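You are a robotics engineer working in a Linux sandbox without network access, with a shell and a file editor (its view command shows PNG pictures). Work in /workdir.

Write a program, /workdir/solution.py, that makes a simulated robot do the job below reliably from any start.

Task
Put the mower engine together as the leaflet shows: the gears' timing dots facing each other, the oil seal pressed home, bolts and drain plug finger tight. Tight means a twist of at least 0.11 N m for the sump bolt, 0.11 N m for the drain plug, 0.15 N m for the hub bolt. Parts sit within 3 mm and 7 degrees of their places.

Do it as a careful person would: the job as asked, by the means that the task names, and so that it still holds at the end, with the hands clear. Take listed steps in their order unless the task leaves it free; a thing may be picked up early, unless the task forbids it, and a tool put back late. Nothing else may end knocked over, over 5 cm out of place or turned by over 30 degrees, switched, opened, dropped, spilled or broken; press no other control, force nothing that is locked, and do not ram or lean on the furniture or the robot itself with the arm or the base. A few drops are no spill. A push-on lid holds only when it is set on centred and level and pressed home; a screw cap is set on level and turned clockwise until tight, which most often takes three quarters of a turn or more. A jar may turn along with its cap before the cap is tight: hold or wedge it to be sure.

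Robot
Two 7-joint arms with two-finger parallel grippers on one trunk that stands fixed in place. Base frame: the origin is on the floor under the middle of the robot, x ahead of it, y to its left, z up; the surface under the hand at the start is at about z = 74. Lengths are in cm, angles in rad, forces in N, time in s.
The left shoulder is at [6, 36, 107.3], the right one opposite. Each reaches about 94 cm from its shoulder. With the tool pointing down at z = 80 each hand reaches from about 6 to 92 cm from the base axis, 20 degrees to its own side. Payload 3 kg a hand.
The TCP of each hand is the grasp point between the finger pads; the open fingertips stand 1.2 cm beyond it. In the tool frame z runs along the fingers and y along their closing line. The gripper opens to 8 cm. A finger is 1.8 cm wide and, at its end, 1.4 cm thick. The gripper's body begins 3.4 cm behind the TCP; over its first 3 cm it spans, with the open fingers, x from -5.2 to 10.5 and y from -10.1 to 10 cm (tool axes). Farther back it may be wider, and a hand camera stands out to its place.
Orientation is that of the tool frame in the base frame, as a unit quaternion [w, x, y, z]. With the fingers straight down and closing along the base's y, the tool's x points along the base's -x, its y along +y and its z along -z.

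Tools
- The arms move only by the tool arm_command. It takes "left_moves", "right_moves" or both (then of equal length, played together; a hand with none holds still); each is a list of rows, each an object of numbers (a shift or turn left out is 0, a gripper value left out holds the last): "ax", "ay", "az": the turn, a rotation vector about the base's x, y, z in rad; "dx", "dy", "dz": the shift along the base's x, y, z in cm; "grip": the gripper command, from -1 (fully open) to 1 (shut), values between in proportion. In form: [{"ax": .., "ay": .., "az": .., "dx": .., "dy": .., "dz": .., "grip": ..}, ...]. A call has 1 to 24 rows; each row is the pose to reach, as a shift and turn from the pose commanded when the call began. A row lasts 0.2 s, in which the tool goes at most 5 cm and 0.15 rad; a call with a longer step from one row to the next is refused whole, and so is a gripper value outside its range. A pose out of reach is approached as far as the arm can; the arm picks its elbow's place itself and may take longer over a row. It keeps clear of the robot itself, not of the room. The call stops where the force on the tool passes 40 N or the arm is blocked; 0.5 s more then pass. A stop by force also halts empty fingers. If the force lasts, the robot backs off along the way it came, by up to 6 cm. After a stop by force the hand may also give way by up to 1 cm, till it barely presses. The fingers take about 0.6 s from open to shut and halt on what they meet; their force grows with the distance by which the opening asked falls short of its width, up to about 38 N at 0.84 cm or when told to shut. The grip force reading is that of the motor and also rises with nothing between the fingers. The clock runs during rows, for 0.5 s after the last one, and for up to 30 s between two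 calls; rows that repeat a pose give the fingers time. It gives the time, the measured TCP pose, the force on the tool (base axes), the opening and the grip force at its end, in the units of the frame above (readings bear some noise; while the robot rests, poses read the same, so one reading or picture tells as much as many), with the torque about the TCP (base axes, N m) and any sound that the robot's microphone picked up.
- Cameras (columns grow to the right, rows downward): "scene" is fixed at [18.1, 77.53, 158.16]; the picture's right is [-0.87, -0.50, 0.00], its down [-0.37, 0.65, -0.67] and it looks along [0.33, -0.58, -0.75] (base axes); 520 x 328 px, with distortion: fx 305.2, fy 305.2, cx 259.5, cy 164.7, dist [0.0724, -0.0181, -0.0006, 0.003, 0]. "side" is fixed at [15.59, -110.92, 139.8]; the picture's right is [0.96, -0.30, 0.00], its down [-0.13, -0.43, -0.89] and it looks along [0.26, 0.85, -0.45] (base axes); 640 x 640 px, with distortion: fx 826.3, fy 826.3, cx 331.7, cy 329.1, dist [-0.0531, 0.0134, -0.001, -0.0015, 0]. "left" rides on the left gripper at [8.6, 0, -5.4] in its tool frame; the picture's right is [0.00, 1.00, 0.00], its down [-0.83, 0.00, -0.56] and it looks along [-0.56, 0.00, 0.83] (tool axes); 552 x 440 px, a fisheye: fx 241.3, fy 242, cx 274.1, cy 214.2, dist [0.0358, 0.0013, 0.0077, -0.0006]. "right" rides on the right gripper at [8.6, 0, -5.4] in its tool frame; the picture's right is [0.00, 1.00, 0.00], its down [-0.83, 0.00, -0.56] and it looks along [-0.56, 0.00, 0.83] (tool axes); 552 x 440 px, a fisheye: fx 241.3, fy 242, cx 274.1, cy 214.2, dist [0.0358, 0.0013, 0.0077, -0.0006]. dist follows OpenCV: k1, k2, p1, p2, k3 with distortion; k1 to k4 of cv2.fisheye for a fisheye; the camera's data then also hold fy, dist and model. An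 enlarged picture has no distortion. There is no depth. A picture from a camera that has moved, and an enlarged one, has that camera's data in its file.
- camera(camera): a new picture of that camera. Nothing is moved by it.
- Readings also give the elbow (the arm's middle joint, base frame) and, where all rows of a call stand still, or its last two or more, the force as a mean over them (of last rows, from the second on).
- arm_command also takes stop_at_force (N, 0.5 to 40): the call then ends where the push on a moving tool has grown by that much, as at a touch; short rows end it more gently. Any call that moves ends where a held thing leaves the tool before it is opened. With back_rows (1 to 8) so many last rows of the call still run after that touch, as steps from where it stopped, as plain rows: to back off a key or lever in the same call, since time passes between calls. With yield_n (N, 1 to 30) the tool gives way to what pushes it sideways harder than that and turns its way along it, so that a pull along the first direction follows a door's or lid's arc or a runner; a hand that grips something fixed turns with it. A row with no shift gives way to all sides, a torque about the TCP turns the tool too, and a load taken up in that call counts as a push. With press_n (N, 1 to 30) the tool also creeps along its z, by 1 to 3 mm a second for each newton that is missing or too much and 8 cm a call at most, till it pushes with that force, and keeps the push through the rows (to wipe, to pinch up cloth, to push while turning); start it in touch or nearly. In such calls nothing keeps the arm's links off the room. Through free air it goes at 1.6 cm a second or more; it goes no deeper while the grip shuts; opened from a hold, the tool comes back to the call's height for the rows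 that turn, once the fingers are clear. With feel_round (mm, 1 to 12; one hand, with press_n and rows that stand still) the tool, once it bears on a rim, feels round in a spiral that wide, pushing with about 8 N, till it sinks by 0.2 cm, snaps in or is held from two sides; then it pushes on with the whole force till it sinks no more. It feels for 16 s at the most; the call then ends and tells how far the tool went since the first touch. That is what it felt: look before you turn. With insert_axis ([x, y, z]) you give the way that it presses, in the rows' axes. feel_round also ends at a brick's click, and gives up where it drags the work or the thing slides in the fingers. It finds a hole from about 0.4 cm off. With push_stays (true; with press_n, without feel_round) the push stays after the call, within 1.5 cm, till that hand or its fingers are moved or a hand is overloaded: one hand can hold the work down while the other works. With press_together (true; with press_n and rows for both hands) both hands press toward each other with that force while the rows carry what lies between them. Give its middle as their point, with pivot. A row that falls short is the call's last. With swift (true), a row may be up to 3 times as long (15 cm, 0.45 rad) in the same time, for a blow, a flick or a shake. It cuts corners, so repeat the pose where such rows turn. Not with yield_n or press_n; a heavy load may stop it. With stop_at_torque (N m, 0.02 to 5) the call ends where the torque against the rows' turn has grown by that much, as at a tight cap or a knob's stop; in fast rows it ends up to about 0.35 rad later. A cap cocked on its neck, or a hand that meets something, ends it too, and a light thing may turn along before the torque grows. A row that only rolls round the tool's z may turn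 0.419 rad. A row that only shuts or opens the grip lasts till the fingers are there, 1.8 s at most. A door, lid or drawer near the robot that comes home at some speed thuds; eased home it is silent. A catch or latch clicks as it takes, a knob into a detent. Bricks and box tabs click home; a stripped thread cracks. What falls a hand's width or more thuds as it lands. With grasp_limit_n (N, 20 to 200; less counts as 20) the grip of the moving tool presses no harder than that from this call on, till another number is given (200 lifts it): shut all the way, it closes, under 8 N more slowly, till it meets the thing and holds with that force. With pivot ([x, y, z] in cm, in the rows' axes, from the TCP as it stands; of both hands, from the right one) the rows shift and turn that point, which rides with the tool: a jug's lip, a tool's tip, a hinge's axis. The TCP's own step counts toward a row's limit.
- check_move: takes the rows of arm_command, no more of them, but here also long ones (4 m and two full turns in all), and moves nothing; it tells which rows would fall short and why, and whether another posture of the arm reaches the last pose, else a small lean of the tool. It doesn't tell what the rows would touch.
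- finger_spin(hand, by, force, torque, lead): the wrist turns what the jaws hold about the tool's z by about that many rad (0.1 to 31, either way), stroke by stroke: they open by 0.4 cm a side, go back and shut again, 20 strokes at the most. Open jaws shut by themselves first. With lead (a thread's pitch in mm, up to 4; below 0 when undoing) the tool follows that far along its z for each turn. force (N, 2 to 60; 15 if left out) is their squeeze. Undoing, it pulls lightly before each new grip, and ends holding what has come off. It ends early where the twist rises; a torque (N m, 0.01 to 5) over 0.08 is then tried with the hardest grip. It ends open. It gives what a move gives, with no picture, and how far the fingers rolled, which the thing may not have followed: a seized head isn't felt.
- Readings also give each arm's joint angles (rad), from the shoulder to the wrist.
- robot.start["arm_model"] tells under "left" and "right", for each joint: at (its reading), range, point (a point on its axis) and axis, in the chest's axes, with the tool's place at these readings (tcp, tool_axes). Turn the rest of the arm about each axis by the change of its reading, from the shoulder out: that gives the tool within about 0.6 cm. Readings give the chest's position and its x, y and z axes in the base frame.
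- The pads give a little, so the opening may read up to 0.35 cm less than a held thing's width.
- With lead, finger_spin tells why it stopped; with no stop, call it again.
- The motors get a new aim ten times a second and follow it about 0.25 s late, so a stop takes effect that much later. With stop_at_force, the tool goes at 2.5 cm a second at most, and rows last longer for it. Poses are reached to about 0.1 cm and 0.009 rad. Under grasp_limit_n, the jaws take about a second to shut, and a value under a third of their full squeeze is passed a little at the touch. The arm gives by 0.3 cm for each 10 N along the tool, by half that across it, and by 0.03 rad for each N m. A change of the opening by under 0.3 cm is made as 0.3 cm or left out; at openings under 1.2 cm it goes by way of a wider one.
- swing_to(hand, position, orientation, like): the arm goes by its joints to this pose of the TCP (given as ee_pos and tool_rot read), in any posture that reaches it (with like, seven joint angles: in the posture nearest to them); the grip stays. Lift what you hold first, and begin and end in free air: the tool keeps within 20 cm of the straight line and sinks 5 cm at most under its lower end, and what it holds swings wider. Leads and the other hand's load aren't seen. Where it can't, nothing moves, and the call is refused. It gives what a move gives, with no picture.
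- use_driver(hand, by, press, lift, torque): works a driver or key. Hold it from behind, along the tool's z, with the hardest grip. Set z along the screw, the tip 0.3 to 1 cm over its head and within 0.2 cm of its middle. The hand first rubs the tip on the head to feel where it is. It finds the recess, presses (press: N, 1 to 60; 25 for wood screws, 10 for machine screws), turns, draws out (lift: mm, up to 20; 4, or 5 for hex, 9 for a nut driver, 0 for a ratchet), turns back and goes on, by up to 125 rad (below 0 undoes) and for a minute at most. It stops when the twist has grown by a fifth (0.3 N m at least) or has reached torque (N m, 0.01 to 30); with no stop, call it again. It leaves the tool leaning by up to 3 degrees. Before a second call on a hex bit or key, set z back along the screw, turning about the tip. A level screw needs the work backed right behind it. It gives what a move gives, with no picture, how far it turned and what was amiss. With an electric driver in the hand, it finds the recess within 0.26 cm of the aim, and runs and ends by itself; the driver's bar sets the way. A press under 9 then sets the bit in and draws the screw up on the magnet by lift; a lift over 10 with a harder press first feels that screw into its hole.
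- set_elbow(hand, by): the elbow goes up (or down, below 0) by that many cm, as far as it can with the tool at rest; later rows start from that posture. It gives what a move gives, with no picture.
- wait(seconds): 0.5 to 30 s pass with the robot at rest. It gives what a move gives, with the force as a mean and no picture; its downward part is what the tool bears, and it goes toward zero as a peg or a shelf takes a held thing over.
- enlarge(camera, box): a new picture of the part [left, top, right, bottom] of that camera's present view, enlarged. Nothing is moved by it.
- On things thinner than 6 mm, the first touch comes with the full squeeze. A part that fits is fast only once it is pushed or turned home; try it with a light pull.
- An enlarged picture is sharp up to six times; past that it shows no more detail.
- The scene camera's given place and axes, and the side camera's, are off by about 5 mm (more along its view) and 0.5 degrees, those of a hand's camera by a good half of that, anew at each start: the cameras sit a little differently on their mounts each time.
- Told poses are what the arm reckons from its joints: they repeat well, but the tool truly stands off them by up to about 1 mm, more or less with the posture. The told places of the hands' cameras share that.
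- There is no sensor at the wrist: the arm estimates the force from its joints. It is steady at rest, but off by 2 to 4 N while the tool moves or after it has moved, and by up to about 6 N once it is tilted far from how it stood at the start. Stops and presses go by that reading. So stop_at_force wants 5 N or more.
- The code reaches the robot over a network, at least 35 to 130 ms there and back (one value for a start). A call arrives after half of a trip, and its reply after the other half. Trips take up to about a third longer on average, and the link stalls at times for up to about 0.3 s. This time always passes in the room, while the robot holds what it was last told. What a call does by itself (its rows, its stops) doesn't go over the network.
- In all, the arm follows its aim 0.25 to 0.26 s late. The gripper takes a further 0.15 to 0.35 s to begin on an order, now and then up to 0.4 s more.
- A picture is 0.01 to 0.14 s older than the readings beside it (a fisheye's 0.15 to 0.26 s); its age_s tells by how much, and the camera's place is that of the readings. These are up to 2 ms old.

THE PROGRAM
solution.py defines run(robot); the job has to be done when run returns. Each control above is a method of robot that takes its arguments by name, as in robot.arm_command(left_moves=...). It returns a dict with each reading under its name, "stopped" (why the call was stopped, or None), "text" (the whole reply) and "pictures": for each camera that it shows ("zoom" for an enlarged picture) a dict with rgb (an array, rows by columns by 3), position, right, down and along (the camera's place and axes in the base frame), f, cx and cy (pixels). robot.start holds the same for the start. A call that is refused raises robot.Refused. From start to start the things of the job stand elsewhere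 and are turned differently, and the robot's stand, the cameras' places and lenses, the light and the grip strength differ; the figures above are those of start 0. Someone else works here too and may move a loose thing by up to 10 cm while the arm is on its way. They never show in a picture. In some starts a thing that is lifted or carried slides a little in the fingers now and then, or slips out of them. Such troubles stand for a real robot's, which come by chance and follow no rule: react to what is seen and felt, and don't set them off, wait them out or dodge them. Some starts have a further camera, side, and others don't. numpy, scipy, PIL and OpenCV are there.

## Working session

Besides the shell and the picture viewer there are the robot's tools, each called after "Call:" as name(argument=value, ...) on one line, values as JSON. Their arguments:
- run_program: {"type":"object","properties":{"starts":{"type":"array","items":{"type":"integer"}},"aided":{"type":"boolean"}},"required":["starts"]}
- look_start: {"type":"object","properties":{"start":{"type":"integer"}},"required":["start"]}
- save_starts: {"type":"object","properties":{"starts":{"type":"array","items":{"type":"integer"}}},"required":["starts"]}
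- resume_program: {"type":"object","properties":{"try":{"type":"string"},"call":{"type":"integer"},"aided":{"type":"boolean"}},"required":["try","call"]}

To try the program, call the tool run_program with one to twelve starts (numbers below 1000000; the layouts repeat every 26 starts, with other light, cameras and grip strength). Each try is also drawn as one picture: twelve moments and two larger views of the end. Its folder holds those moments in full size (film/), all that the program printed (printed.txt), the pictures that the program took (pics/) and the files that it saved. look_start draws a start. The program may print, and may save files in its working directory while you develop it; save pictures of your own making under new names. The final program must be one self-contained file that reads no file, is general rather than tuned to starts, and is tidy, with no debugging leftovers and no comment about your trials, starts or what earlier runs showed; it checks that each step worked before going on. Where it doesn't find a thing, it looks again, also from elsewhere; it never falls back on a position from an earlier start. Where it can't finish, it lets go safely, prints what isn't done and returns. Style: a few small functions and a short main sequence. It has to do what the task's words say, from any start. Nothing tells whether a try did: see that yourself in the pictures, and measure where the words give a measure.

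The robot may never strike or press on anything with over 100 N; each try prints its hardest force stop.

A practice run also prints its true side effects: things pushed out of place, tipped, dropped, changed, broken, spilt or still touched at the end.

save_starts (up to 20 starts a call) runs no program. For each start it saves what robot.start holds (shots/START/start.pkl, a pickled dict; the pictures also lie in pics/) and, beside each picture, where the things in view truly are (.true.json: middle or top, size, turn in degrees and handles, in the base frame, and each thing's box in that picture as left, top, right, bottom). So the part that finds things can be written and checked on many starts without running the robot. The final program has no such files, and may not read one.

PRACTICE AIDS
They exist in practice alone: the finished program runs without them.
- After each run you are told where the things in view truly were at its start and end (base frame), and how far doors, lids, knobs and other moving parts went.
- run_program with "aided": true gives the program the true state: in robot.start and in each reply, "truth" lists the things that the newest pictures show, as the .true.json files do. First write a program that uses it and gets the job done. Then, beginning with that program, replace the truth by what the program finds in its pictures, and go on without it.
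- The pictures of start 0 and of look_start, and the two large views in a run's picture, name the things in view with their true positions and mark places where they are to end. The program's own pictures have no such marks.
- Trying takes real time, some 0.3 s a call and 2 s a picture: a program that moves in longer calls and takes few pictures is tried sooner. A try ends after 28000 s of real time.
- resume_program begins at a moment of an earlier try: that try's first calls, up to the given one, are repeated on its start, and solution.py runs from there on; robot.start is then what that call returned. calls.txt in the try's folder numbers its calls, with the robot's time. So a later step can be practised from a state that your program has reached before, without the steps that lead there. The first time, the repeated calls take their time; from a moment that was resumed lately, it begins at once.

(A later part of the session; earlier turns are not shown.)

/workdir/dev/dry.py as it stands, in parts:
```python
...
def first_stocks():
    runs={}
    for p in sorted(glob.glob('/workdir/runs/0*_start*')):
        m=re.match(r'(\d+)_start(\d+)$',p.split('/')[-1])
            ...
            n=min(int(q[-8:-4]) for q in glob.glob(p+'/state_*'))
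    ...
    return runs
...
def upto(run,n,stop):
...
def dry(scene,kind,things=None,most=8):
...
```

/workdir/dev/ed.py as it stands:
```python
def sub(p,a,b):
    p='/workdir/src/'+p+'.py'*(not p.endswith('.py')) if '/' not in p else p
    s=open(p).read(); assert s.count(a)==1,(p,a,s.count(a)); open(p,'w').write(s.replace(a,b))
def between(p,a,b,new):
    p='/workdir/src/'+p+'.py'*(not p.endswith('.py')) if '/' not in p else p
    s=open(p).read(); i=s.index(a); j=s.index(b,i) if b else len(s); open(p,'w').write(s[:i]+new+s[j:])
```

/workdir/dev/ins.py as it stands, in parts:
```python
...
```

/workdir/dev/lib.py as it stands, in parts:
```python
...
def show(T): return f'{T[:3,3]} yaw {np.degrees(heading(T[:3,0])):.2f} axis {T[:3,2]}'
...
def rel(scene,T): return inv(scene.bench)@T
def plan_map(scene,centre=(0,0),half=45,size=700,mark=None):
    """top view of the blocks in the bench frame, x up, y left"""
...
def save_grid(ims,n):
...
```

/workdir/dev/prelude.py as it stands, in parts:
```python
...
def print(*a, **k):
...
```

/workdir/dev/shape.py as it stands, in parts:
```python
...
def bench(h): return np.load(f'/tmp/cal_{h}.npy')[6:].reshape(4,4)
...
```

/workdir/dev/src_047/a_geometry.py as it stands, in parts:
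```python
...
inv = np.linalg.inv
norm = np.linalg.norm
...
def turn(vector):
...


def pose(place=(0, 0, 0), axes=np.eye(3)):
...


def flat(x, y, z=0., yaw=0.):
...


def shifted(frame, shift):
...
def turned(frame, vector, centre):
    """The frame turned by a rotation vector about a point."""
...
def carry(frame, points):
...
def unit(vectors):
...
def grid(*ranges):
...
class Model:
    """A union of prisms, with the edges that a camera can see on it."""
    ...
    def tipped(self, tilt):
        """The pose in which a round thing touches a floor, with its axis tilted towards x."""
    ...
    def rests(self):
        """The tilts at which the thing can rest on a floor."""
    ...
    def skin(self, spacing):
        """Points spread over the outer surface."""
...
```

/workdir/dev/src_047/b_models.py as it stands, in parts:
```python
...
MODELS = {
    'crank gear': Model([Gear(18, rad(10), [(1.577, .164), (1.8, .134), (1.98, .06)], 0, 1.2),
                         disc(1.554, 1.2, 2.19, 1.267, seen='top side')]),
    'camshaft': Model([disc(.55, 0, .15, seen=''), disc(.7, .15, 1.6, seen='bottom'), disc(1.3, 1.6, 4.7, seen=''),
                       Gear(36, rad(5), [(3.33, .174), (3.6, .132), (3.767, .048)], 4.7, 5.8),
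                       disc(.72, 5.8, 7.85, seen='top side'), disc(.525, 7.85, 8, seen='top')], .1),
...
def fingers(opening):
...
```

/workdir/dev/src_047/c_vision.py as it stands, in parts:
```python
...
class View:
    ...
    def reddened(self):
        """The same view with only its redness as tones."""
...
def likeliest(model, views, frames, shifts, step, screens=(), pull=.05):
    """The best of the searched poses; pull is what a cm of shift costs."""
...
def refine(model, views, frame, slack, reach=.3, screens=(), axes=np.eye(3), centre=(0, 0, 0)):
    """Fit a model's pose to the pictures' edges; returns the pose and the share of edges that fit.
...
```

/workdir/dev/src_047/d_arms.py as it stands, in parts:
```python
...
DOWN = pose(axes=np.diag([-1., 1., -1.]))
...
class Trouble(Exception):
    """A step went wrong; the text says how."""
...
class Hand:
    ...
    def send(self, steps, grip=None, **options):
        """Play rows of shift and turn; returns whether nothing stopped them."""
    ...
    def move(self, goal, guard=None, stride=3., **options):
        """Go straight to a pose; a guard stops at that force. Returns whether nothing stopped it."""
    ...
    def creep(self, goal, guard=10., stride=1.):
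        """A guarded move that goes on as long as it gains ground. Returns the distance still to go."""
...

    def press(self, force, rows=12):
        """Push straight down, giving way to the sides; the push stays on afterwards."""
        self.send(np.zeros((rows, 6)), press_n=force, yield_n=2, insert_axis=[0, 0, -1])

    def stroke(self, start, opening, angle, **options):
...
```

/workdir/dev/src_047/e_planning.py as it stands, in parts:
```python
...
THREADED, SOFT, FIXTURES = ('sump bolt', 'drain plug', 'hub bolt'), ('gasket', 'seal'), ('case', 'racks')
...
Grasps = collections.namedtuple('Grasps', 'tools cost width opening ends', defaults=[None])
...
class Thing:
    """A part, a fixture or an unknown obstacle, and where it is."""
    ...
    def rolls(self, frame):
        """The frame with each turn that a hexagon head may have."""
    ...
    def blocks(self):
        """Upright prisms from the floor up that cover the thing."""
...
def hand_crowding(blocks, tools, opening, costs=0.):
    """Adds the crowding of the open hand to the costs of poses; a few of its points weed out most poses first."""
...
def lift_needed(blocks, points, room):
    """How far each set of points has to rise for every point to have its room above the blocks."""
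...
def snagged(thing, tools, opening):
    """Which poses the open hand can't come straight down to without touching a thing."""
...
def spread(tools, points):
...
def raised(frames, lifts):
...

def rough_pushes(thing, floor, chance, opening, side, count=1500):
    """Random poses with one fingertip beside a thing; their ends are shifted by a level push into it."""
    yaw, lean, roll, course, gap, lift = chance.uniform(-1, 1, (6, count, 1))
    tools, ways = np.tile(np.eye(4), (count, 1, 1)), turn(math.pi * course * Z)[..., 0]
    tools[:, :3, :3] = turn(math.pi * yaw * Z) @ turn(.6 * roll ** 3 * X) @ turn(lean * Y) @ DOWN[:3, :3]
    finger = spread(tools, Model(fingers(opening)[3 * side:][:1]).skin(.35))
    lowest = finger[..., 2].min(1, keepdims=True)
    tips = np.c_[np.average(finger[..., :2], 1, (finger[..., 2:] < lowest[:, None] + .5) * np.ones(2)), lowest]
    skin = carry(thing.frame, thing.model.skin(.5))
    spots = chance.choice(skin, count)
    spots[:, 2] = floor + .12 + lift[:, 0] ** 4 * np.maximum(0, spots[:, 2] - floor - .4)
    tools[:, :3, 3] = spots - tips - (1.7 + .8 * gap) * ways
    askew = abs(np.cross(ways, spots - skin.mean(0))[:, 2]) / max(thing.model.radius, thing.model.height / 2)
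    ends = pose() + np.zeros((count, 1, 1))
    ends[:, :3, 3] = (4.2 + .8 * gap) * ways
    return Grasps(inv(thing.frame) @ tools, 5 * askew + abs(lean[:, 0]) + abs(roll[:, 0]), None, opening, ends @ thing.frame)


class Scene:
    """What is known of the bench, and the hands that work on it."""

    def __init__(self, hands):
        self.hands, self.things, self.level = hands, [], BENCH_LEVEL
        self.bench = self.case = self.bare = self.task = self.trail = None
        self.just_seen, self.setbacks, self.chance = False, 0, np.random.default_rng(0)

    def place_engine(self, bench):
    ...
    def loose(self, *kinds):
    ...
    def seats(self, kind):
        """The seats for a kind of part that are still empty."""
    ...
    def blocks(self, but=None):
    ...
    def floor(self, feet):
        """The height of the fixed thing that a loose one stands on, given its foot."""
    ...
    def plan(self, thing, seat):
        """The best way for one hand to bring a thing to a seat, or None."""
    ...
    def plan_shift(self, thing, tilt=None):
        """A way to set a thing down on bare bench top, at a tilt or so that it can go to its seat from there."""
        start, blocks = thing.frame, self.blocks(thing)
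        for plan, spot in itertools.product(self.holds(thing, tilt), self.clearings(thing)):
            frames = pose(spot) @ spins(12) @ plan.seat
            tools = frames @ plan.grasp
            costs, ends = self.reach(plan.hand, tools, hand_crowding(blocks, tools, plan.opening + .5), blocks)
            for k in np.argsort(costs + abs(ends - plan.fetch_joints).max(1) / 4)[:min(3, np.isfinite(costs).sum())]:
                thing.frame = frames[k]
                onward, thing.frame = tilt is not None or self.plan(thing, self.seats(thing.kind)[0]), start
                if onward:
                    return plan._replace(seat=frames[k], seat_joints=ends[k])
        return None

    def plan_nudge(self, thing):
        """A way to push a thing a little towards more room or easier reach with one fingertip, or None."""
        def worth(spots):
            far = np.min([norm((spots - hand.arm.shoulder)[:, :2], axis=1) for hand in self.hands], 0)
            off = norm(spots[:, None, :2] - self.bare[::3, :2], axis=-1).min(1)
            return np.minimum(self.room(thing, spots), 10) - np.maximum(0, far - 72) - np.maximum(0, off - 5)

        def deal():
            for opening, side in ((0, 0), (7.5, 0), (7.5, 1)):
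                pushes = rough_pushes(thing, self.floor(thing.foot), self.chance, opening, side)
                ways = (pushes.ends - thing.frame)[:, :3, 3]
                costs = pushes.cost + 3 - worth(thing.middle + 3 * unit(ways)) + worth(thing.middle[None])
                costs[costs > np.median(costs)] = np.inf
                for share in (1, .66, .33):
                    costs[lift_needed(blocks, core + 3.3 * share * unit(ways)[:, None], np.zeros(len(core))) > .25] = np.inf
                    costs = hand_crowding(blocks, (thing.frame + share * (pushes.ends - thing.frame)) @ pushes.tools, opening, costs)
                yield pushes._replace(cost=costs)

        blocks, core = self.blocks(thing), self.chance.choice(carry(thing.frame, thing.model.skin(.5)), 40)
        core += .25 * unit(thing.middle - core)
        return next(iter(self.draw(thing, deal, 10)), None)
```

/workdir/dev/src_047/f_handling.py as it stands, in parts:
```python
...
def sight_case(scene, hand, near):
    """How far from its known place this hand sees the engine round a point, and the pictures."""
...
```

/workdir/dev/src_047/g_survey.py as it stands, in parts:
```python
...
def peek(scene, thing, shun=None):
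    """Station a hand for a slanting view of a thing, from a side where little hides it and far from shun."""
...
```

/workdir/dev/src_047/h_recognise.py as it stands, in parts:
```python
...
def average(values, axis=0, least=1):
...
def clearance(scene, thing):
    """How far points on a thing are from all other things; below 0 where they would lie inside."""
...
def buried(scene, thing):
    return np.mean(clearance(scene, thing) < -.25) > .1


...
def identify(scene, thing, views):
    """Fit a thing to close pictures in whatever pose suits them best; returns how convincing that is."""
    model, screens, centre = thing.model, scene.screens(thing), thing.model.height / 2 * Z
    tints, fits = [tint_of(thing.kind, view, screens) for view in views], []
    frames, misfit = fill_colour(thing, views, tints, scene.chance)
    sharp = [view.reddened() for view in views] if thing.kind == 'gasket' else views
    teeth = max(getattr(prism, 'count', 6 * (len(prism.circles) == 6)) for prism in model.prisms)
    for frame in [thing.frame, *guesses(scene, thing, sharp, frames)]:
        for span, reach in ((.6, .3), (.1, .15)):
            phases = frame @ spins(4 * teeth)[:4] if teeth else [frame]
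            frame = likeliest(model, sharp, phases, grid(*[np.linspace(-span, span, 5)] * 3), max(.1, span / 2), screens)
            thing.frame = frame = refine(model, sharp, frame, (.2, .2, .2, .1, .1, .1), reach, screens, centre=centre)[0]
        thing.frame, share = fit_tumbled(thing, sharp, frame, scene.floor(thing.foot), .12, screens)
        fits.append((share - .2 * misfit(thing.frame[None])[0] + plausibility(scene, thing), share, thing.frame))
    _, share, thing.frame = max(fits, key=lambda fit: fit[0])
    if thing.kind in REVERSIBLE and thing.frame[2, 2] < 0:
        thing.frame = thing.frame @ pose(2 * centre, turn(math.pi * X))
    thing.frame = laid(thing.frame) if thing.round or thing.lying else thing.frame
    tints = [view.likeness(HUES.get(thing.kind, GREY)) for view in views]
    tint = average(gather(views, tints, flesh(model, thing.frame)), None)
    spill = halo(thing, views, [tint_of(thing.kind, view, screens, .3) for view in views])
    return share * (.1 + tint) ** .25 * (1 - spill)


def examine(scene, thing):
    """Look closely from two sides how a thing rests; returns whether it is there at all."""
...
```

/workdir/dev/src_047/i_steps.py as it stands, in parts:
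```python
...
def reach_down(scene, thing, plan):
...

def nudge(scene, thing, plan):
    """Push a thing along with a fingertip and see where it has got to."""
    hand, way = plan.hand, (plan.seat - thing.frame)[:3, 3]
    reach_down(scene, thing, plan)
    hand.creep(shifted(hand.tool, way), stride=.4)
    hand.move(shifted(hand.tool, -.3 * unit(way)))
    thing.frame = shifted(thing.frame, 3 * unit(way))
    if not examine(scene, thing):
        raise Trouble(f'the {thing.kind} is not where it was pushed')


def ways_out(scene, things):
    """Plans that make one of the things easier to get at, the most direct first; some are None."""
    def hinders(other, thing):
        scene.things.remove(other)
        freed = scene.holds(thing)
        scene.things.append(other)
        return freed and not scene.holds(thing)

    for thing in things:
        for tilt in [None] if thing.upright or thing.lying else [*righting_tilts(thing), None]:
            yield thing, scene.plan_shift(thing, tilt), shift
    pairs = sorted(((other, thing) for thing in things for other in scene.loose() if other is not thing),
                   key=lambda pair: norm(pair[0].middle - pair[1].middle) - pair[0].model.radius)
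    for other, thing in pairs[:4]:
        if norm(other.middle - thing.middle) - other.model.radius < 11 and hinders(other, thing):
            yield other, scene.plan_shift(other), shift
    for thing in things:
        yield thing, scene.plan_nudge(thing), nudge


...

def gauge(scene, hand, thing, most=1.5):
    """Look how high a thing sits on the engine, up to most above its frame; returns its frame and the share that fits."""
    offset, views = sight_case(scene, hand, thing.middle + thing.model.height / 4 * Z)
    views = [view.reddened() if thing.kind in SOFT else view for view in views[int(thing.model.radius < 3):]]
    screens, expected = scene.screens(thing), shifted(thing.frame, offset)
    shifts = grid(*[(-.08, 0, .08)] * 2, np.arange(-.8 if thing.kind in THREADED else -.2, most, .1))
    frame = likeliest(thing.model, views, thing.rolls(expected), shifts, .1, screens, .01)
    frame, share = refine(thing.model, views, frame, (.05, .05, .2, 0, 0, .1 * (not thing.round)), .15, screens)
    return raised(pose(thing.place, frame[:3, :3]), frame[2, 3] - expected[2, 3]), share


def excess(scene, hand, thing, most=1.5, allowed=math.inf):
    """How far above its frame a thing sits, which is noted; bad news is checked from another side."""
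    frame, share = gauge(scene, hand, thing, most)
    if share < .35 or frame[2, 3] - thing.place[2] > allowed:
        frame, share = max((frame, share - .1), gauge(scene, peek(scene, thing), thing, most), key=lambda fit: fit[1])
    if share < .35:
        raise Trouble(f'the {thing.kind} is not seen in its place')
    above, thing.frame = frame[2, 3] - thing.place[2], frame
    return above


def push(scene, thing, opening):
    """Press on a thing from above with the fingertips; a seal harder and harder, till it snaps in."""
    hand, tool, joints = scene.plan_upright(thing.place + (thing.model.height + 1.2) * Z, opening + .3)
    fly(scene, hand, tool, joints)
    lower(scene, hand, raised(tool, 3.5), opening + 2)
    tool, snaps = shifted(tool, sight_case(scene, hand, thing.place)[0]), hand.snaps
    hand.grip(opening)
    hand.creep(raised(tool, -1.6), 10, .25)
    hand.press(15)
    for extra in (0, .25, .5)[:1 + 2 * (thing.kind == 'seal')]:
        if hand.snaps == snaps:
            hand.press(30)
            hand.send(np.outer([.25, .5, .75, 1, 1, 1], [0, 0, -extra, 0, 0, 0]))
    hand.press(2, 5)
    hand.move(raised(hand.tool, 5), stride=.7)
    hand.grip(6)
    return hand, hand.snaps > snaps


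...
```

```bash
cd /workdir; python3 dev/ins.py 'cover|gasket|cam|dowel' 045 047 | cut -c1-250; a=$(grep -n ">> install .* cover" runs/047_start18/log.txt | head -1 | awk '{print $3}'); dev/lg 047_start18 $((a+12)) $((a+50)) . 170
```

```text
045 26 
045 27 cams w1.44 c1.8 15>15 x1 | dowe w1 c2.0 0>1 x1 | dowe w1 c3.2 30>34 x0! | dowe w1 c2.1 0>0 x1 | gask w0.87 c5.6 30>30 x1 | cove w4.36 c4.0 50>50 x1
045 28 
045 29 cams w1.44 c1.8 15>15 x1 | dowe w1 c1.9 0>2 x1 | dowe w1 c2.0 0>0 x1 | gask w0.87 c6.5 30>30 x0! | gask w0.87 c7.8 47>50 x0! | gaskL w0.87 c7.1 27>33 x2 | cove w4.36 c3.7 58>59 x1
045 30 
045 31 cams w1.44 c2.2 0>0 x1 | dowe w1 c2.0 0>0 x1 | dowe w1 c2.0 0>2 x1 | gask w0.87 c6.1 30>30 x1 | cove w4.36 c3.7 58>60 x1
045 32 cams w1.44 c1.9 15>15 x1 | dowe w1 c2.1 0>0 x1 | dowe w1 c2.3 0>0 x0! | dowe w1 c2.7 15>15 x1 | gask w0.87 c6.6 30>30 x0! | gaskL w0.87 c6.6 52>50 x1 | cove w4.36 c4.1 50>40 x1
045 33 
045 34 
045 35 
045 36 
045 37 
047 13 cams w1.44 c1.8 15>15 x1 | dowe w1 c2.2 0>1 x1 | dowe w1 c3.8 30>30 x1 | gask w0.87 c5.7 30>30 x1 | cove w4.36 c3.8 58>63 x6! | cove w4.36 c4.4 50>53 x6! | cove w4.36 c5.5 50>65 x1
047 14 cams w1.44 c1.8 15>15 x1 | dowe w1 c2.3 0>0 x1 | dowe w1 c3.3 30>30 x1 | gask w0.87 c5.9 30>30 x1 | cove w4.36 c3.8 50>50 x1
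047 15 cams w1.44 c2.0 15>15 x1 | dowe w1 c2.4 15>14 x0! | dowe w1 c2.9 0>17 x6! | dowe w1 c2.4 0>0 x1 | dowe w1 c4.7 15>15 x0!
047 16 camsL w1.44 c3.7 70>15 x1 | dowe w1 c2.0 0>0 x1 | dowe w1 c2.0 0>0 x1 | gask w0.87 c6.3 30>30 x1 | cove w4.36 c3.7 58>58 x1
047 17 cams w1.44 c2.2 0>0 x1 | dowe w1 c1.9 0>0 x1 | dowe w1 c2.3 15>14 x1 | gask w0.87 c6.1 30>30 x1 | cove w4.36 c4.2 50>50 x1
047 18 cams w1.44 c1.8 15>15 x1 | dowe w1 c2.1 0>1 x1 | dowe w1 c2.3 15>15 x1 | gask w0.87 c5.4 30>30 x1 | cove w4.36 c3.8 58>60 x3
047 19 cams w1.44 c1.8 15>15 x1 | dowe w1 c1.9 0>0 x1 | dowe w1 c2.8 15>14 x1 | gask w0.87 c6.2 30>30 x1 | cove w4.36 c3.7 58>58 x1
 698 t1644 arm_c l 9x[0.0,-0.01,-3.49] {'saf': 10.0} -> [-6.69,30.4,5.0] side -155 tilt 58.0 F[2.4,-1.5,-1.0] o5.3 g0.0 w1
 699 t1646 arm_c l 2x[0.0,0.0,0.0] g0.0 {'grasp_limit_n': 200} -> [-6.68,30.39,5.0] side -155 tilt 58.0 F[2.4,-0.9,-1.1] o4.32 g32.5 w3
>> insert 699 t1646 left cost 3.8 w4.36 o5.260000000000001 to [0.0,0.0,8.1]/0
 700 t1653 arm_c l 15x[0.0,0.0,12.06] {'saf': 30} -> [-6.66,30.37,17.03] side -155 tilt 58.0 F[1.4,-1.3,-7.8] o4.32 g32.1 w8
 fit_0701_203_cover share 0.79 at [-7.085 30.083 11.984] yaw 10.0 axis [-0.002 0.002 1. ] moved [-0.012 -0.046 0.032] turned [-0. 0. 0.144]
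 fit_0701_204_cover share 0.79 at [-7.088 30.082 11.976] yaw 10.0 axis [-0.001 0. 1. ] moved [-0.014 -0.047 0.024] turned [0.105 0.052 0.124]
 702 t1658 arm_c l 6x[4.44,-7.49,2.33,0.02,-0.01,-0.04] {'saf': 16} -> [-2.16,22.9,19.43] side -157 tilt 57.3 F[0.9,-1.1,-8.5] o4.32 g32.0 w6
 703 t1664 arm_c l 6x[2.42,-7.57,7.73,0.0,-0.0,-0.04] {'saf': 16} -> [0.22,15.36,27.14] side -159 tilt 57.2 F[1.8,-0.9,-7.3] o4.32 g32.3 w6
 704 t1668 arm_c l 5x[0.84,-7.57,0.0,-0.0,0.0,-0.04] {'saf': 16} -> [1.05,7.77,27.07] side -162 tilt 57.5 F[1.6,-1.4,-6.6] o4.32 g31.9 w5
 705 t1672 arm_c l 5x[-0.59,-7.57,-0.02,-0.01,0.01,-0.05] {'saf': 16} -> [0.43,0.23,27.12] side -165 tilt 58.0 F[2.4,0.2,-9.4] o4.32 g32.1 w4
 706 t1674 arm_c l 7x[0.0,0.0,-4.66] {'saf': 10.0} -> [0.49,0.19,22.44] side -165 tilt 58.0 F[1.2,-1.0,-5.7] o4.32 g32.3 w3
 fit_0707_205_cover share 0.78 at [-0.006 0.007 17.414] yaw -0.1 axis [-0. 0.001 1. ] moved [-0.015 -0.064 0.02 ] turned [-0. 0. 0.057]
 fit_0707_206_cover share 0.79 at [-0.006 0.006 17.409] yaw -0.2 axis [-0.001 -0.002 1. ] moved [-0.015 -0.065 0.014] turned [ 0.203 -0.027 0.002]
 fit_0709_207_case share 0.00 at [0. 0. 0.] yaw -0.2 moved [0. 0. 0.]
 710 t1676 arm_c l 3x[0.02,-0.01,-0.41] {'saf': 16} -> [0.44,0.16,22.02] side -165 tilt 58.0 F[2.8,-0.6,-6.8] o4.32 g31.8 w1
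 711 t1682 arm_c l 24x[0.0,0.0,-5.43] {'saf': 10} -> [0.47,0.17,16.58] side -165 tilt 58.0 F[1.1,0.1,-5.9] o4.3 g31.7 w6
 712 t1685 arm_c l 16x[0.0,0.0,-3.45] {'saf': 10} -> [0.55,0.23,14.24] side -166 tilt 58.1 F[2.0,-0.7,-6.3] o4.28 g31.6 w7 stopped in row 13 (left hand): TOUCH
 713 t1686 arm_c l 7x[-0.05,-0.05,-1.09,0.01,0.0,0.0] {'saf': 10} -> [0.55,0.22,14.23] side -165 tilt 58.3 F[1.0,-1.7,-4.0] o4.28 g31.2 w5 stopped in row 3 (left hand): T
 714 t1690 arm_c l 11x[-0.05,-0.04,8.2] {'saf': 10.0} -> [0.46,0.14,22.43] side -165 tilt 57.8 F[0.7,1.7,-8.3] o4.28 g31.3 w7
 fit_0715_208_cover share 0.74 at [ 0.096 -0.063 17.301] yaw 1.8 axis [-0.004 -0.002 1. ] moved [ 0.092 0.036 -0. ] turned [-0.008 -0.004 1.908]
 fit_0715_209_cover share 0.78 at [ 0.137 -0.066 17.381] yaw 1.7 axis [-0.023 -0.004 1. ] moved [0.132 0.034 0.08 ] turned [ 0.105 -1.08 1.757]
 fit_0717_210_case share 0.00 at [0. 0. 0.] yaw -0.2 moved [0. 0. 0.]
 718 t1692 arm_c l 3x[-0.08,0.02,-0.3,0.0,0.0,-0.03] {'saf': 16} -> [0.36,0.16,22.14] side -166 tilt 57.6 F[1.1,0.7,-6.8] o4.28 g31.7 w2
 719 t1697 arm_c l 24x[0.0,0.0,-5.43] {'saf': 10} -> [0.35,0.17,16.69] side -166 tilt 57.6 F[3.7,-0.4,-5.2] o4.28 g31.7 w8
 720 t1700 arm_c l 16x[0.0,0.0,-3.45] {'saf': 10} -> [0.47,0.21,14.91] side -166 tilt 57.6 F[3.1,0.6,-8.3] o4.28 g31.4 w4 stopped in row 10 (left hand): TOUCH
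 721 t1701 arm_c l 9x[-0.08,-0.0,-1.66,-0.01,0.01,-0.01] {'saf': 10} -> [0.49,0.24,14.59] side -166 tilt 57.6 F[5.6,1.4,-8.6] o4.28 g31.5 w3 stopped in row 4 (left hand):
 722 t1703 arm_c l 8x[-0.1,-0.03,-1.34,-0.0,0.01,-0.01] {'saf': 10} -> [0.51,0.21,14.28] side -168 tilt 58.1 F[6.1,1.6,-6.9] o4.28 g31.7 w5 stopped in row 5 (left hand): 
 723 t1704 arm_c l 7x[-0.12,-0.0,-1.03,0.0,-0.0,0.01] {'saf': 10} -> [0.51,0.21,14.23] side -167 tilt 58.1 F[5.0,-0.2,-7.5] o4.28 g31.5 w6 stopped in row 4 (left hand): T
 724 t1708 arm_c l 11x[-0.12,-0.0,8.3] {'saf': 10.0} -> [0.19,0.16,22.56] side -167 tilt 58.2 F[2.8,-0.4,-9.5] o4.28 g31.3 w7
 fit_0725_211_cover share 0.64 at [-0.192 0.009 17.412] yaw 0.1 axis [0.002 0. 1. ] moved [ 0.036 -0.014 -0.023] turned [0. 0. 0.135]
 fit_0725_212_cover share 0.77 at [-0.123 0.028 17.542] yaw 0.1 axis [-0.026 -0.007 1. ] moved [0.106 0.004 0.107] turned [ 0.419 -1.646 0.076]
 fit_0727_213_case share 0.00 at [0. 0. 0.] yaw -0.2 moved [0. 0. 0.]
 728 t1710 arm_c l 4x[0.16,-0.03,-0.5,-0.01,0.03,-0.0] {'saf': 16} -> [0.37,0.12,22.07] side -166 tilt 59.9 F[0.7,-1.4,-4.3] o4.28 g30.8 w2
 729 t1716 arm_c l 24x[0.0,0.0,-5.43] {'saf': 10} -> [0.39,0.14,16.58] side -166 tilt 59.9 F[2.6,0.7,-5.4] o4.28 g31.3 w8
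 730 t1720 arm_c l 16x[0.0,0.0,-3.45] {'saf': 10} -> [0.51,0.24,13.22] side -167 tilt 59.9 F[4.0,1.4,-4.2] o4.28 g31.7 w13
 731 t1721 arm_c l 2x[0.0,0.0,0.0] g5.2 -> [0.32,0.13,13.19] side -167 tilt 59.8 F[1.5,1.4,-2.3] o5.17 g0.1 w13
 732 t1723 arm_c l 8x[-0.24,-0.03,2.55] -> [0.14,0.1,15.75] side -167 tilt 59.8 F[-0.1,1.2,-2.4] o5.17 g0.0 w1
>> gauge 732 t1723 cover@[0.0,0.0,10.8] 1.50
 fit_0734_214_case share 0.41 at [0.006 0.019 0.144] yaw -0.2 moved [0.006 0.019 0.024]
 fit_0734_215_cover share 0.72 at [0.052 0.042 8.16 ] yaw 0.1 moved [-0.034 0.023 -0.003] turned [0. 0. 0.32]
GAUGE cover -0.10 z 8.02 share 0.72
CHECKPOINT 734 {'after': ['cover']}
>> install 734 t1723 sump bolt
>> approach 734 t1723 sump bolt@[8.6,-13.6,0.7]/84 right cost 2.8 w0.769999991707599 o1.669999991707599 to [4.3,-4.8,9.5]/0
 735 t1738 arm_c l 9x[0.0,0.0,18.34] -> [0.14,0.09,34.06] side -166 tilt 59.8 F[1.4,-0.2,-3.6] o5.17 g0.1 w7
 736 t1740 swing l -> [-23.12,59.49,38.07] side -180 tilt 0.1 F[1.4,0.0,-1.2] o5.17 g0.0 dq 0.03 w1
```

```bash
cd /workdir; sed -n 70,120p dev/lib.py; cat dev/t_stock.py; cat > dev/t_b.py <<'EOF'
from dry import *
runs=first_stocks()
scene=upto(*runs[17],'sump bolt')
m=MODELS['sump bolt']; f=scene.bench@flat(0,0,.6,math.pi)@m.tipped(m.rests[1]); t=Thing('sump bolt',f); t.frame=shifted(f,(carry(scene.bench,(2.8,-6.7,0))-t.middle)*(1,1,0)); scene.things.append(t)
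print(show(rel(scene,t.frame)), clearance(scene,t).min())
for k in range(3):
    t0=time.time(); f=t.frame.copy(); t.seated=False
    print(dry(scene,'sump bolt',[t]), time.time()-t0); t.frame=f
EOF
dev/r dev/t_b.py
```

```text
def plan_map(scene,centre=(0,0),half=45,size=700,mark=None):
    """top view of the blocks in the bench frame, x up, y left"""
    im=np.full((size,size,3),40,'u1'); k=size/2/half; B=inv(scene.bench)
    px=lambda P:np.c_[size/2-(P[:,1]-centre[1])*k,size/2-(P[:,0]-centre[0])*k].round().astype('i4')
    bl=sorted(((b,t) for t in scene.things for b in t.blocks()),key=lambda p:p[0].high)
    for b,t in bl:
        P=hull(b.circles,24); P=carry(B,np.c_[P,np.zeros(len(P))]); h=b.high-scene.level
        c=(255,80,80) if t is mark else (200,0,200) if t.kind=='obstacle' else tuple([int(min(255,90+h*9))]*3)
        (cv2.polylines(im,[px(P)],True,c,2) if b.wall else cv2.fillPoly(im,[px(P)],c))
    for t in scene.things:
        if not t.seated and t.kind not in('case','racks'):
            cv2.putText(im,t.kind if t.kind!='obstacle' else f'{t.model.height:.1f}',tuple(map(int,px(carry(B,[carry(t.frame,(*t.model.prisms[0].middle,0))]))[0])),0,.4,(255,255,0),1)
    return im
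def best_view(V,point,upto=999):
    vs=[v for c,v in V.items() if c<=upto and v.covers(v.pixels(point),20)]
    return max(vs,key=lambda v:v.scale(point)*(.3+unit(v.eye-point)[2]))
def crop_at(v,point,half,size=700):
    h=int(half*v.scale(point)); im=cv2.getRectSubPix(v.rgb,(2*h,2*h),tuple(map(float,v.pixels(point))))
    return cv2.resize((255*(im/255.)**.8).astype('u1'),(size,size),interpolation=cv2.INTER_CUBIC)
def save_grid(ims,n):
    ims=list(ims); ims+=[np.zeros_like(ims[0])]*(-len(ims)%n)
    cv2.imwrite('/tmp/m.png',np.concatenate([np.concatenate(ims[i:i+n],1) for i in range(0,len(ims),n)])[...,::-1])
"""offline: first stock from the logged pictures, compared with the logged stock"""
from dry import *
import lib
runs=first_stocks()
for s in [int(a) for a in sys.argv[1].split(',')]:
    if s not in runs: continue
    run,n=runs[s]; old=offline(run,n); scene=offline(run,n); V=run_views(run); vs=[v for c,v in V.items() if c<=n and 'model' not in v.lens]
    for v in vs: v.set_mount(old.hands[v.hand=='right'].mount)
    scene.things=scene.things[:2]; lib.overview=lambda sc:vs[:16]; asked=[]
    Survey.confirm=lambda sv,t,tint:asked.append(f'{t.kind}@{rel(scene,t.frame)[:2,3].round()}') or any(norm(o.middle-t.middle)<1 for o in old.loose(t.kind))
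    t0=time.time(); take_stock(scene)
    diff=[f'{t.kind}@{rel(scene,t.frame)[:3,3].round(1)}' for t in scene.loose() if not any(norm(o.middle-t.middle)<.4 for o in old.loose(t.kind))]
    print(s,run,len(scene.loose()),len(old.loose()),'diff',diff,'asked',asked,f'{time.time()-t0:.0f}s',flush=True)
[ 5.378 -6.7    0.959] yaw 180.00 axis [-0.994  0.     0.113] 0.008899720964700486
(['NONE [ 5.4 -6.7  1. ]'], False) 22.556414127349854
(['NONE [ 5.4 -6.7  1. ]'], False) 23.71493649482727
(['NONE [ 5.4 -6.7  1. ]'], False) 22.921164751052856
```

```bash
cd /workdir; grep -h EXAMINE runs/04[567]*/log.txt | awk '{ for(i=1;i<=NF;i++) if($i=="score") s=$(i+1); if (s>0.36) print }' | sed -E 's/EXAMINE [0-9]+ [a-z ]+@\[[^]]*\](\/[0-9]+)? -> //' | sort | cut -c1-70 | paste - - | column -t -s$'\t' | head -70
```

```text
bash: column: command not found
```

```bash
cd /workdir; grep -h EXAMINE runs/04[567]*/log.txt | awk '{ for(i=1;i<=NF;i++) if($i=="score") s=$(i+1); if (s>0.36) print }' | sed -E 's/EXAMINE [0-9]+ [a-z ]+@\[[^]]*\](\/[0-9]+)? -> //; s/score //; s/halo /h/; s/, /,/g; s/\.[0-9],/,/g' | sort | awk -F@ '{if($1!=k){printf "\n%s: ",$1;k=$1}; printf "%s| ",$2}'
```

```text
camshaft: [25,47,2.8]/55 0.63 h0.07 | [27,39,2.8]/55 0.75 h0.07 | [28,44,3.9]/90 0.47 h0.07 | [30,41,3.8]/146 0.70 h0.07 | 
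crank gear: [19,19,1.1] 0.79 [0.8  0.91 0.02 0.92] | [4,48,1.0] 0.86 h0.02 | 
dowel: [-0,-19,0.5]/90 0.58 h0.02 | [-0,-33,0.5]/90 0.79 [0.81 0.9  0.03 0.4 ] | [-0,20,0.5]/90 0.62 [0.62 0.97 0.02 0.34] | [-1,17,0.5]/90 0.60 [0.6  0.97 0.03 0.35] | [-10,20,1.2] 0.69 [0.69 0.97 0.02 0.88] | [-11,-11,0.5]/90 0.71 h0.03 | [-11,20,1.2] 0.65 [0.65 0.98 0.02 0.81] | [-12,-11,0.5]/90 0.78 h0.03 | [-12,-12,0.5]/90 0.82 h0.02 | [-12,-9,0.5]/90 0.67 h0.02 | [-13,-2,1.2] 0.74 h0.02 | [-14,-9,0.5]/90 0.84 h0.02 | [-2,-13,0.5]/90 0.70 h0.02 | [-2,-13,0.5]/90 0.76 h0.02 | [-2,-13,0.5]/90 0.82 h0.02 | [-2,-16,0.5]/90 0.69 h0.03 | [-2,-16,0.5]/90 0.75 h0.03 | [-2,-30,0.4]/90 0.68 [0.72 0.83 0.03 0.64] | [-3,-11,0.5]/90 0.74 h0.02 | [-3,-12,0.5]/90 0.72 h0.03 | [-3,-15,0.5]/90 0.81 h0.03 | [-4,-13,0.5]/90 0.74 h0.03 | [-4,-13,0.5]/90 0.78 h0.03 | [-6,-18,0.5]/90 0.75 h0.05 | [-6,-18,0.5]/90 0.78 h0.04 | [-7,-12,0.5]/90 0.72 h0.03 | [-8,-13,0.5]/90 0.62 h0.04 | [-8,-22,0.5]/90 0.69 h0.03 | [-8,-29,0.5]/90 0.63 h0.03 | [-8,-29,0.5]/90 0.68 h0.04 | [-8,-33,0.5]/90 0.66 h0.05 | [-9,-19,0.5]/90 0.76 h0.03 | [-9,-25,0.5]/90 0.70 h0.03 | [0,-37,0.5]/90 0.66 [0.68 0.87 0.02 0.4 ] | [0,16,0.5]/90 0.64 [0.65 0.97 0.03 0.27] | [0,23,0.5]/90 0.63 [0.63 0.98 0.02 0.32] | [10,-42,0.5]/90 0.67 [0.68 0.91 0.02 0.3 ] | [13,64,0.5]/90 0.37 h0.23 | [13,64,1.2] 0.51 h0.31 | [14,64,1.2] 0.50 h0.30 | [2,-18,0.5]/90 0.72 h0.04 | [2,-19,0.5]/90 0.62 h0.04 | [2,-19,0.5]/90 0.62 h0.04 | [2,-19,0.5]/90 0.65 h0.04 | [2,-19,0.5]/90 0.72 h0.03 | [2,-20,0.5]/90 0.62 h0.04 | [2,-40,0.5]/90 0.64 [0.66 0.83 0.02 0.31] | [5,-40,0.5]/90 0.66 [0.67 0.9  0.02 0.35] | [5,22,1.2] 0.80 h0.02 | [7,-40,0.5]/90 0.57 [0.58 0.86 0.02 0.29] | 
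drain plug: [-4,17,0.8] 0.73 [0.73 0.97 0.02 0.24] | 
gasket: [10,-19,1.1] 0.91 [0.93 0.86 0.01 1.4 ] | [21,-19,0.7]/6 0.94 [0.95 0.86 0.   1.67] | [8,-22,1.9]/10 0.82 [0.83 0.86 0.01 1.66] | 
hub bolt: [-0,24,0.9]/74 0.74 h0.03 | [20,-0,0.9]/74 0.59 h0.02 | [20,0,0.9]/74 0.77 h0.02 | [20,2,0.9]/74 0.65 h0.02 | [21,1,0.9]/74 0.61 h0.02 | [21,1,0.9]/74 0.61 h0.02 | [21,1,0.9]/74 0.62 h0.02 | [4,-7,2.3]/180 0.67 h0.00 | [8,-32,0.9]/74 0.72 h0.03 | 
hub: [36,30,1.5] 0.65 h0.00 | 
pulley: [14,17,0.9] 0.78 [0.79 0.94 0.03 0.76] | 
seal: [-12,6,0.4] 0.64 h0.00 | 
spool: [14,22,0.7] 0.73 h0.01 | [15,-12,0.5]/105 0.68 h0.01 | [16,-36,0.8] 0.83 [0.83 0.94 0.01 0.2 ] | [18,-5,0.8]/108 0.47 h0.02 | [18,-5,0.8]/108 0.52 h0.01 | [18,-9,0.8]/108 0.56 h0.01 | [19,-12,0.8]/108 0.53 h0.03 | 
strainer: [0,17,1.5] 0.60 h0.04 | [10,-11,1.5] 0.60 h0.02 | 
sump bolt: [-0,-25,0.6]/83 0.82 h0.05 | [-1,-14,0.7]/83 0.72 h0.06 | [-10,-32,0.6]/83 0.75 [0.81 0.96 0.09 0.38] | [-11,-26,0.6]/83 0.60 h0.08 | [-11,-6,0.7]/84 0.84 [0.86 0.98 0.05 0.06] | [-2,-11,0.7]/84 0.75 h0.06 | [-6,7,10.3] 0.67 h0.04 | [-8,-5,3.2]/180 0.39 h0.00 | [-9,-29,0.7]/83 0.60 [0.63 0.97 0.07 0.13] | [0,-6,3.2]/180 0.46 h0.00 | [1,-7,0.9]/97 0.39 h0.10 | [1,-8,1.1]/75 0.63 h0.04 | [2,-8,0.7]/79 0.46 h0.04 | [2,-8,1.6]/59 0.50 h0.04 | [4,-4,10.2] 0.76 h0.03 | 
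washer: [-18,-20,0.1] 0.70 h0.09 | [-4,38,0.1] 0.70 h0.02 | [-9,-14,0.8]/23 0.41 h0.13 | [-9,-14,0.8]/24 0.57 h0.10 | [11,-6,0.1] 0.58 h0.07 | [12,-9,0.2] 0.72 h0.03 | 
```

```bash
cd /workdir; cat dev/z1.py; cat dev/build.py; grep -E "CHECKPOINT|^Trouble" runs/047_start17/log.txt | tail -22 | cut -c1-100; cat > /tmp/e1.py <<'EOF'
from ed import *
sub('h_recognise',"""    return np.mean(clearance(scene, thing) < -.25) > .1
""","""    \"\"\"Whether a thing would lie within another one, or just where one of its kind is known to be.\"\"\"
    twins = [other for other in scene.things if other.kind == thing.kind and other is not thing]
    return (np.mean(clearance(scene, thing) < -.25) > .1
            or any(norm((other.middle - thing.middle) * (1, 1, .3)) < .7 for other in twins))
""")
sub('h_recognise',"return share * (.1 + tint) ** .25 * (1 - spill)\n","return share * (.1 + tint) ** .25 * (1 - spill) ** 2\n")
# gauge with tilt for wide things
between('i_steps','def gauge(','def push(','''def gauge(scene, hand, thing, most=1.5):
    """Look how a thing sits on the engine, up to most above its frame; returns its frame and the share that fits."""
    offset, views = sight_case(scene, hand, thing.middle + thing.model.height / 4 * Z)
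    views = [view.reddened() if thing.kind in SOFT else view for view in views[int(thing.model.radius < 3):]]
    screens, expected, lean = scene.screens(thing), shifted(thing.frame, offset), .03 * (thing.model.radius > 5)
    frames = [turned(frame, vector, expected[:3, 3]) for frame in thing.rolls(expected)
              for vector in np.unique(lean * grid(range(-3, 4), range(-3, 4), [0]), axis=0)]
    shifts = grid(*[(-.08, 0, .08)] * 2, np.arange(-.8 if thing.kind in THREADED else -.2, most, .1))
    frame = likeliest(thing.model, views, frames, shifts, .1, screens, .01)
    frame, share = refine(thing.model, views, frame, (.05, .05, .2, lean, lean, .1 * (not thing.round)), .15, screens)
    return raised(pose(thing.place, frame[:3, :3]), frame[2, 3] - expected[2, 3]), share


def excess(scene, hand, thing, most=1.5, allowed=math.inf):
    """How far above its frame any part of a thing sits, which is noted; bad news is checked from another side."""
    def above(frame):
        return carry(frame - thing.frame, thing.model.skin(.8))[:, 2].max()

    frame, share = gauge(scene, hand, thing, most)
    if share < .35 or above(frame) > allowed:
        frame, share = max((frame, share - .1), gauge(scene, peek(scene, thing), thing, most), key=lambda fit: fit[1])
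    if share < .35:
        raise Trouble(f'the {thing.kind} is not seen in its place')
    height, thing.frame = above(frame), frame
    return height


''')
EOF
cd dev && python3 /tmp/e1.py
```

```text
def run(robot):
    robot, scene = restore(robot, '/workdir/runs/040_start0/state_0908.pkl'); _S['aided'] = True
    try:
        scene.task = 'seal'
        install(scene, 'seal')
        seal = [t for t in scene.things if t.kind == 'seal'][0]
        press_seal(scene, seal)
        for kind in ('pulley', 'hub', 'hub bolt'): assemble(scene, kind)
    except Exception: print('TROUBLE', _tb())
    print('SUM', _S['n'])
"""build.py [experiment.py ...]: solution.py = src (+ prelude + experiment files)"""
import sys,glob
s=''.join(open(f).read() for f in sorted(glob.glob('/workdir/src/[a-z]_*.py')))
if len(sys.argv)>1: s+=open('/workdir/dev/prelude.py').read()+''.join('\n'+open('/workdir/dev/'+f).read() for f in sys.argv[1:])
compile(s,'solution.py','exec'); open('/workdir/solution.py','w').write(s); print(len(s.split('\n')),'lines')
CHECKPOINT 439 {'after': ['sump bolt']}
CHECKPOINT 469 {'after': ['sump bolt']}
CHECKPOINT 525 {'after': ['sump bolt']}
Trouble: the sump bolt is not in sight.
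CHECKPOINT 584 {'after': 'stock'}
CHECKPOINT 611 {'after': ['sump bolt']}
CHECKPOINT 686 {'after': ['sump bolt@[-8.0, -4.9, 9.6]']}
CHECKPOINT 758 {'after': ['sump bolt@[4.5, 9.0, 9.6]']}
CHECKPOINT 841 {'after': ['sump bolt@[4.3, -4.8, 9.6]']}
Trouble: the sump bolt does not get tight.
CHECKPOINT 1016 {'after': 'stock'}
Trouble: the sump bolt does not get tight.
CHECKPOINT 1112 {'after': 'stock'}
Trouble: the sump bolt does not get tight.
CHECKPOINT 1206 {'after': 'stock'}
Trouble: the sump bolt does not get tight.
CHECKPOINT 1306 {'after': 'stock'}
Trouble: the sump bolt does not get tight.
CHECKPOINT 1400 {'after': 'stock'}
Trouble: the sump bolt does not get tight.
CHECKPOINT 1512 {'after': 'stock'}
Trouble: the sump bolt does not get tight.Traceback (most recent call last):
  File "/tmp/e1.py", line 1, in <module>
    from ed import *
ModuleNotFoundError: No module named 'ed'
```

```bash
cd /workdir; cat > dev/e <<'EOF'
#!/bin/sh
# apply an edit script from stdin
PYTHONPATH=/workdir/dev python3 - 
EOF
chmod +x dev/e; dev/e < /tmp/e1.py; dev/e <<'EOF'
from ed import *
between('e_planning','def rough_pushes(','class Scene','''def rough_pushes(thing, floor, chance, opening, side, over, count=1500):
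    """Random poses with one fingertip beside a thing, or just over its crest; their ends are shifted along the floor."""
    yaw, lean, roll, course, gap, lift = chance.uniform(-1, 1, (6, count, 1))
    tools, ways = np.tile(np.eye(4), (count, 1, 1)), turn(math.pi * course * Z)[..., 0]
    tools[:, :3, :3] = turn(math.pi * yaw * Z) @ turn(.6 * roll ** 3 * X) @ turn(lean * Y) @ DOWN[:3, :3]
    finger = spread(tools, Model(fingers(opening)[3 * side:][:1]).skin(.35))
    lowest = finger[..., 2].min(1, keepdims=True)
    tips = np.c_[np.average(finger[..., :2], 1, (finger[..., 2:] < lowest[:, None] + .5 - .4 * over) * np.ones(2)), lowest]
    skin = carry(thing.frame, thing.model.skin(.5))
    crest = [point for point in skin if point[2] > skin[norm((skin - point)[:, :2], axis=1) < .6, 2].max() - .08]
    spots, gap = chance.choice(crest if over else skin, count), .15 + .15 * gap if over else 1.7 + .8 * gap
    spots[:, 2] = spots[:, 2] + .3 if over else floor + .12 + lift[:, 0] ** 4 * np.maximum(0, spots[:, 2] - floor - .4)
    tools[:, :3, 3] = spots - tips - gap * ways
    askew = abs(np.cross(ways, spots - skin.mean(0))[:, 2]) / max(thing.model.radius, thing.model.height / 2)
    ends = pose() + np.zeros((count, 1, 1))
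    ends[:, :3, 3] = (2.5 + gap) * ways - .5 * over * Z
    return Grasps(inv(thing.frame) @ tools, 5 * askew + abs(lean[:, 0]) + abs(roll[:, 0]), None, opening, ends @ thing.frame)


''')
sub('e_planning','''    def plan_nudge(self, thing):
        """A way to push a thing a little towards more room or easier reach with one fingertip, or None."""''','''    def plan_nudge(self, thing, over):
        """A way to push a thing towards more room or easier reach with one fingertip, beside it or over it; or None."""''')
sub('e_planning',"self.chance, opening, side)\n","self.chance, opening, side, over)\n")
sub('e_planning',"ways = (pushes.ends - thing.frame)[:, :3, 3]\n","ways = (pushes.ends - thing.frame)[:, :3, 3] * (1, 1, 0)\n")
between('i_steps','def nudge(','def ways_out(','''def nudge(scene, thing, plan):
    """Push a thing along with a fingertip, or drag it under one, and see where it has got to."""
    hand, way = plan.hand, (plan.seat - thing.frame)[:3, 3]
    reach_down(scene, thing, plan)
    if way[2] < -.1:
        hand.press(4, 4)
        hand.press(4, 10, way * (1, 1, 0))
    else:
        hand.creep(shifted(hand.tool, way), stride=.4)
    hand.move(shifted(hand.tool, -.3 * unit(way) + .3 * Z))
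    thing.frame = shifted(thing.frame, 2.5 * unit(way * (1, 1, 0)))
    if not examine(scene, thing):
        raise Trouble(f'the {thing.kind} is not where it was pushed')


''')
sub('i_steps','''    for thing in things:
        yield thing, scene.plan_nudge(thing), nudge
''','''    for over, thing in itertools.product((False, True), things):
        yield thing, scene.plan_nudge(thing, over), nudge
''')
sub('d_arms','''    def press(self, force, rows=12):
        """Push straight down, giving way to the sides; the push stays on afterwards."""
        self.send(np.zeros((rows, 6)), press_n=force, yield_n=2, insert_axis=[0, 0, -1])
''','''    def press(self, force, rows=12, way=(0, 0, 0)):
        """Push straight down, on the spot or along a way, giving way to the sides; the push stays on afterwards."""
        steps = np.outer(np.arange(1, rows + 1) / rows, np.r_[way, 0, 0, 0])
        self.send(steps, press_n=force, yield_n=10 if steps.any() else 2, insert_axis=[0, 0, -1])
''')
sub('e_planning',"onward, thing.frame = tilt is not None or self.plan(thing, self.seats(thing.kind)[0]), start",
 "tumbled = tilt is not None or not (thing.upright or thing.lying)\n                onward, thing.frame = tumbled or self.plan(thing, self.seats(thing.kind)[0]), start")
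EOF
cat > dev/t_b.py <<'EOF'
from dry import *
runs=first_stocks()
def case17():
    scene=upto(*runs[17],'sump bolt')
    m=MODELS['sump bolt']; f=scene.bench@flat(0,0,.6,math.pi)@m.tipped(m.rests[1]); t=Thing('sump bolt',f); t.frame=shifted(f,(carry(scene.bench,(2.8,-6.7,0))-t.middle)*(1,1,0)); scene.things.append(t)
    return scene,t
def case7():
    scene=upto(*runs[7],'sump bolt')
    return scene,min(scene.loose('sump bolt'),key=lambda t:norm(t.middle-carry(scene.bench,(9,0,0))))
for c in (case17,case7):
    scene,t=c(); print(rel(scene,t.frame)[:3,3],rel(scene,t.frame)[:3,2])
    for k in range(3):
        t0=time.time(); p=scene.plan_nudge(t,True)
        if p:
            T=rel(scene,t.frame@p.grasp); print(f'{p.cost:.1f} o{p.opening}',(p.seat-t.frame)[:3,3],'tcp',T[:3,3],'z',T[:3,2],'y',T[:3,1],f'{time.time()-t0:.0f}s')
        else: print(None)
EOF
dev/r dev/t_b.py
```

```text
[ 5.378 -6.7    0.959] [-0.994  0.     0.113]
None
None
None
[6.305 6.06  1.131] [ 0.969 -0.239 -0.058]
None
None
None
```

```bash
cd /workdir; cat > dev/t_b2.py <<'EOF'
exec(open('/workdir/dev/t_b.py').read().split('for c in')[0])
ims=[]
for c in (case17,case7):
    scene,t=c(); blocks=scene.blocks(t); ims.append(plan_map(scene,(2,2),18,520,t))
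    core=scene.chance.choice(carry(t.frame,t.model.skin(.5)),40); core+=.25*unit(t.middle-core)
    for opening,side in ((0,0),(7.5,0),(7.5,1)):
        p=rough_pushes(t,scene.floor(t.foot),scene.chance,opening,side,True,4000); ways=(p.ends-t.frame)[:,:3,3]*(1,1,0)
        tools=t.frame@p.tools
        a=np.isfinite(hand_crowding(blocks,tools,opening)); b=~snagged(t,tools,opening)
        ok=np.ones(4000,bool); ok2=ok.copy()
        for share in (1,.66,.33):
            ok&=lift_needed(blocks,core+3.3*share*unit(ways)[:,None],np.zeros(len(core)))<=.25
            ok2&=np.isfinite(hand_crowding(blocks,(t.frame+share*(p.ends-t.frame))@p.tools,opening))
        print(opening,side,'start free',a.sum(),'unsnagged',b.sum(),'both',(a&b).sum(),'thing path',ok.sum(),'hand path',ok2.sum(),'all',(a&b&ok&ok2).sum())
        for k in np.flatnonzero(a)[:4]: T=rel(scene,tools[k]); print('    ',T[:3,3],T[:3,2],T[:3,1],b[k])
save_grid(ims,2)
EOF
dev/r dev/t_b2.py
```

```text
0 0 start free 1 unsnagged 3731 both 1 thing path 1726 hand path 2 all 0
     [ 5.525 -7.09   3.141] [-0.304  0.759 -0.575] [ 0.932  0.362 -0.014] True
7.5 0 start free 3 unsnagged 3963 both 3 thing path 1745 hand path 14 all 0
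     [-0.927 -8.189  4.329] [-0.309  0.5   -0.809] [-0.944 -0.261  0.2  ] True
     [ 5.565 -6.804  4.147] [-0.095  0.81  -0.579] [0.99  0.136 0.027] True
     [ 7.124 -7.677  3.513] [ 0.106  0.763 -0.637] [ 0.993 -0.12   0.022] True
7.5 1 start free 7 unsnagged 3958 both 7 thing path 1804 hand path 7 all 2
     [-0.715 -9.088  5.193] [-0.595  0.604 -0.53 ] [ 0.803  0.462 -0.375] True
     [-1.232 -8.462  4.987] [-0.464  0.571 -0.677] [ 0.884  0.343 -0.317] True
     [-1.433 -7.672  3.388] [-0.095  0.609 -0.788] [0.988 0.154 0.   ] True
     [-0.695 -8.839  4.815] [-0.491  0.49  -0.72 ] [ 0.855  0.429 -0.29 ] True
0 0 start free 0 unsnagged 3842 both 0 thing path 1424 hand path 2 all 0
7.5 0 start free 1 unsnagged 3996 both 1 thing path 1371 hand path 0 all 0
     [11.528  3.031  5.32 ] [-0.284 -0.729 -0.623] [ 0.633 -0.631  0.449] True
7.5 1 start free 6 unsnagged 3997 both 6 thing path 1389 hand path 3 all 0
     [13.204  1.42   2.816] [-0.598 -0.148 -0.787] [-0.378  0.919  0.115] True
     [11.822  3.07   3.475] [-0.515 -0.667 -0.539] [-0.761  0.645 -0.071] True
     [13.013  1.267  3.455] [-0.73  -0.342 -0.592] [-0.423  0.906 -0.003] True
     [12.633  2.267  3.029] [-0.644 -0.512 -0.568] [-0.624  0.781  0.003] True
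```

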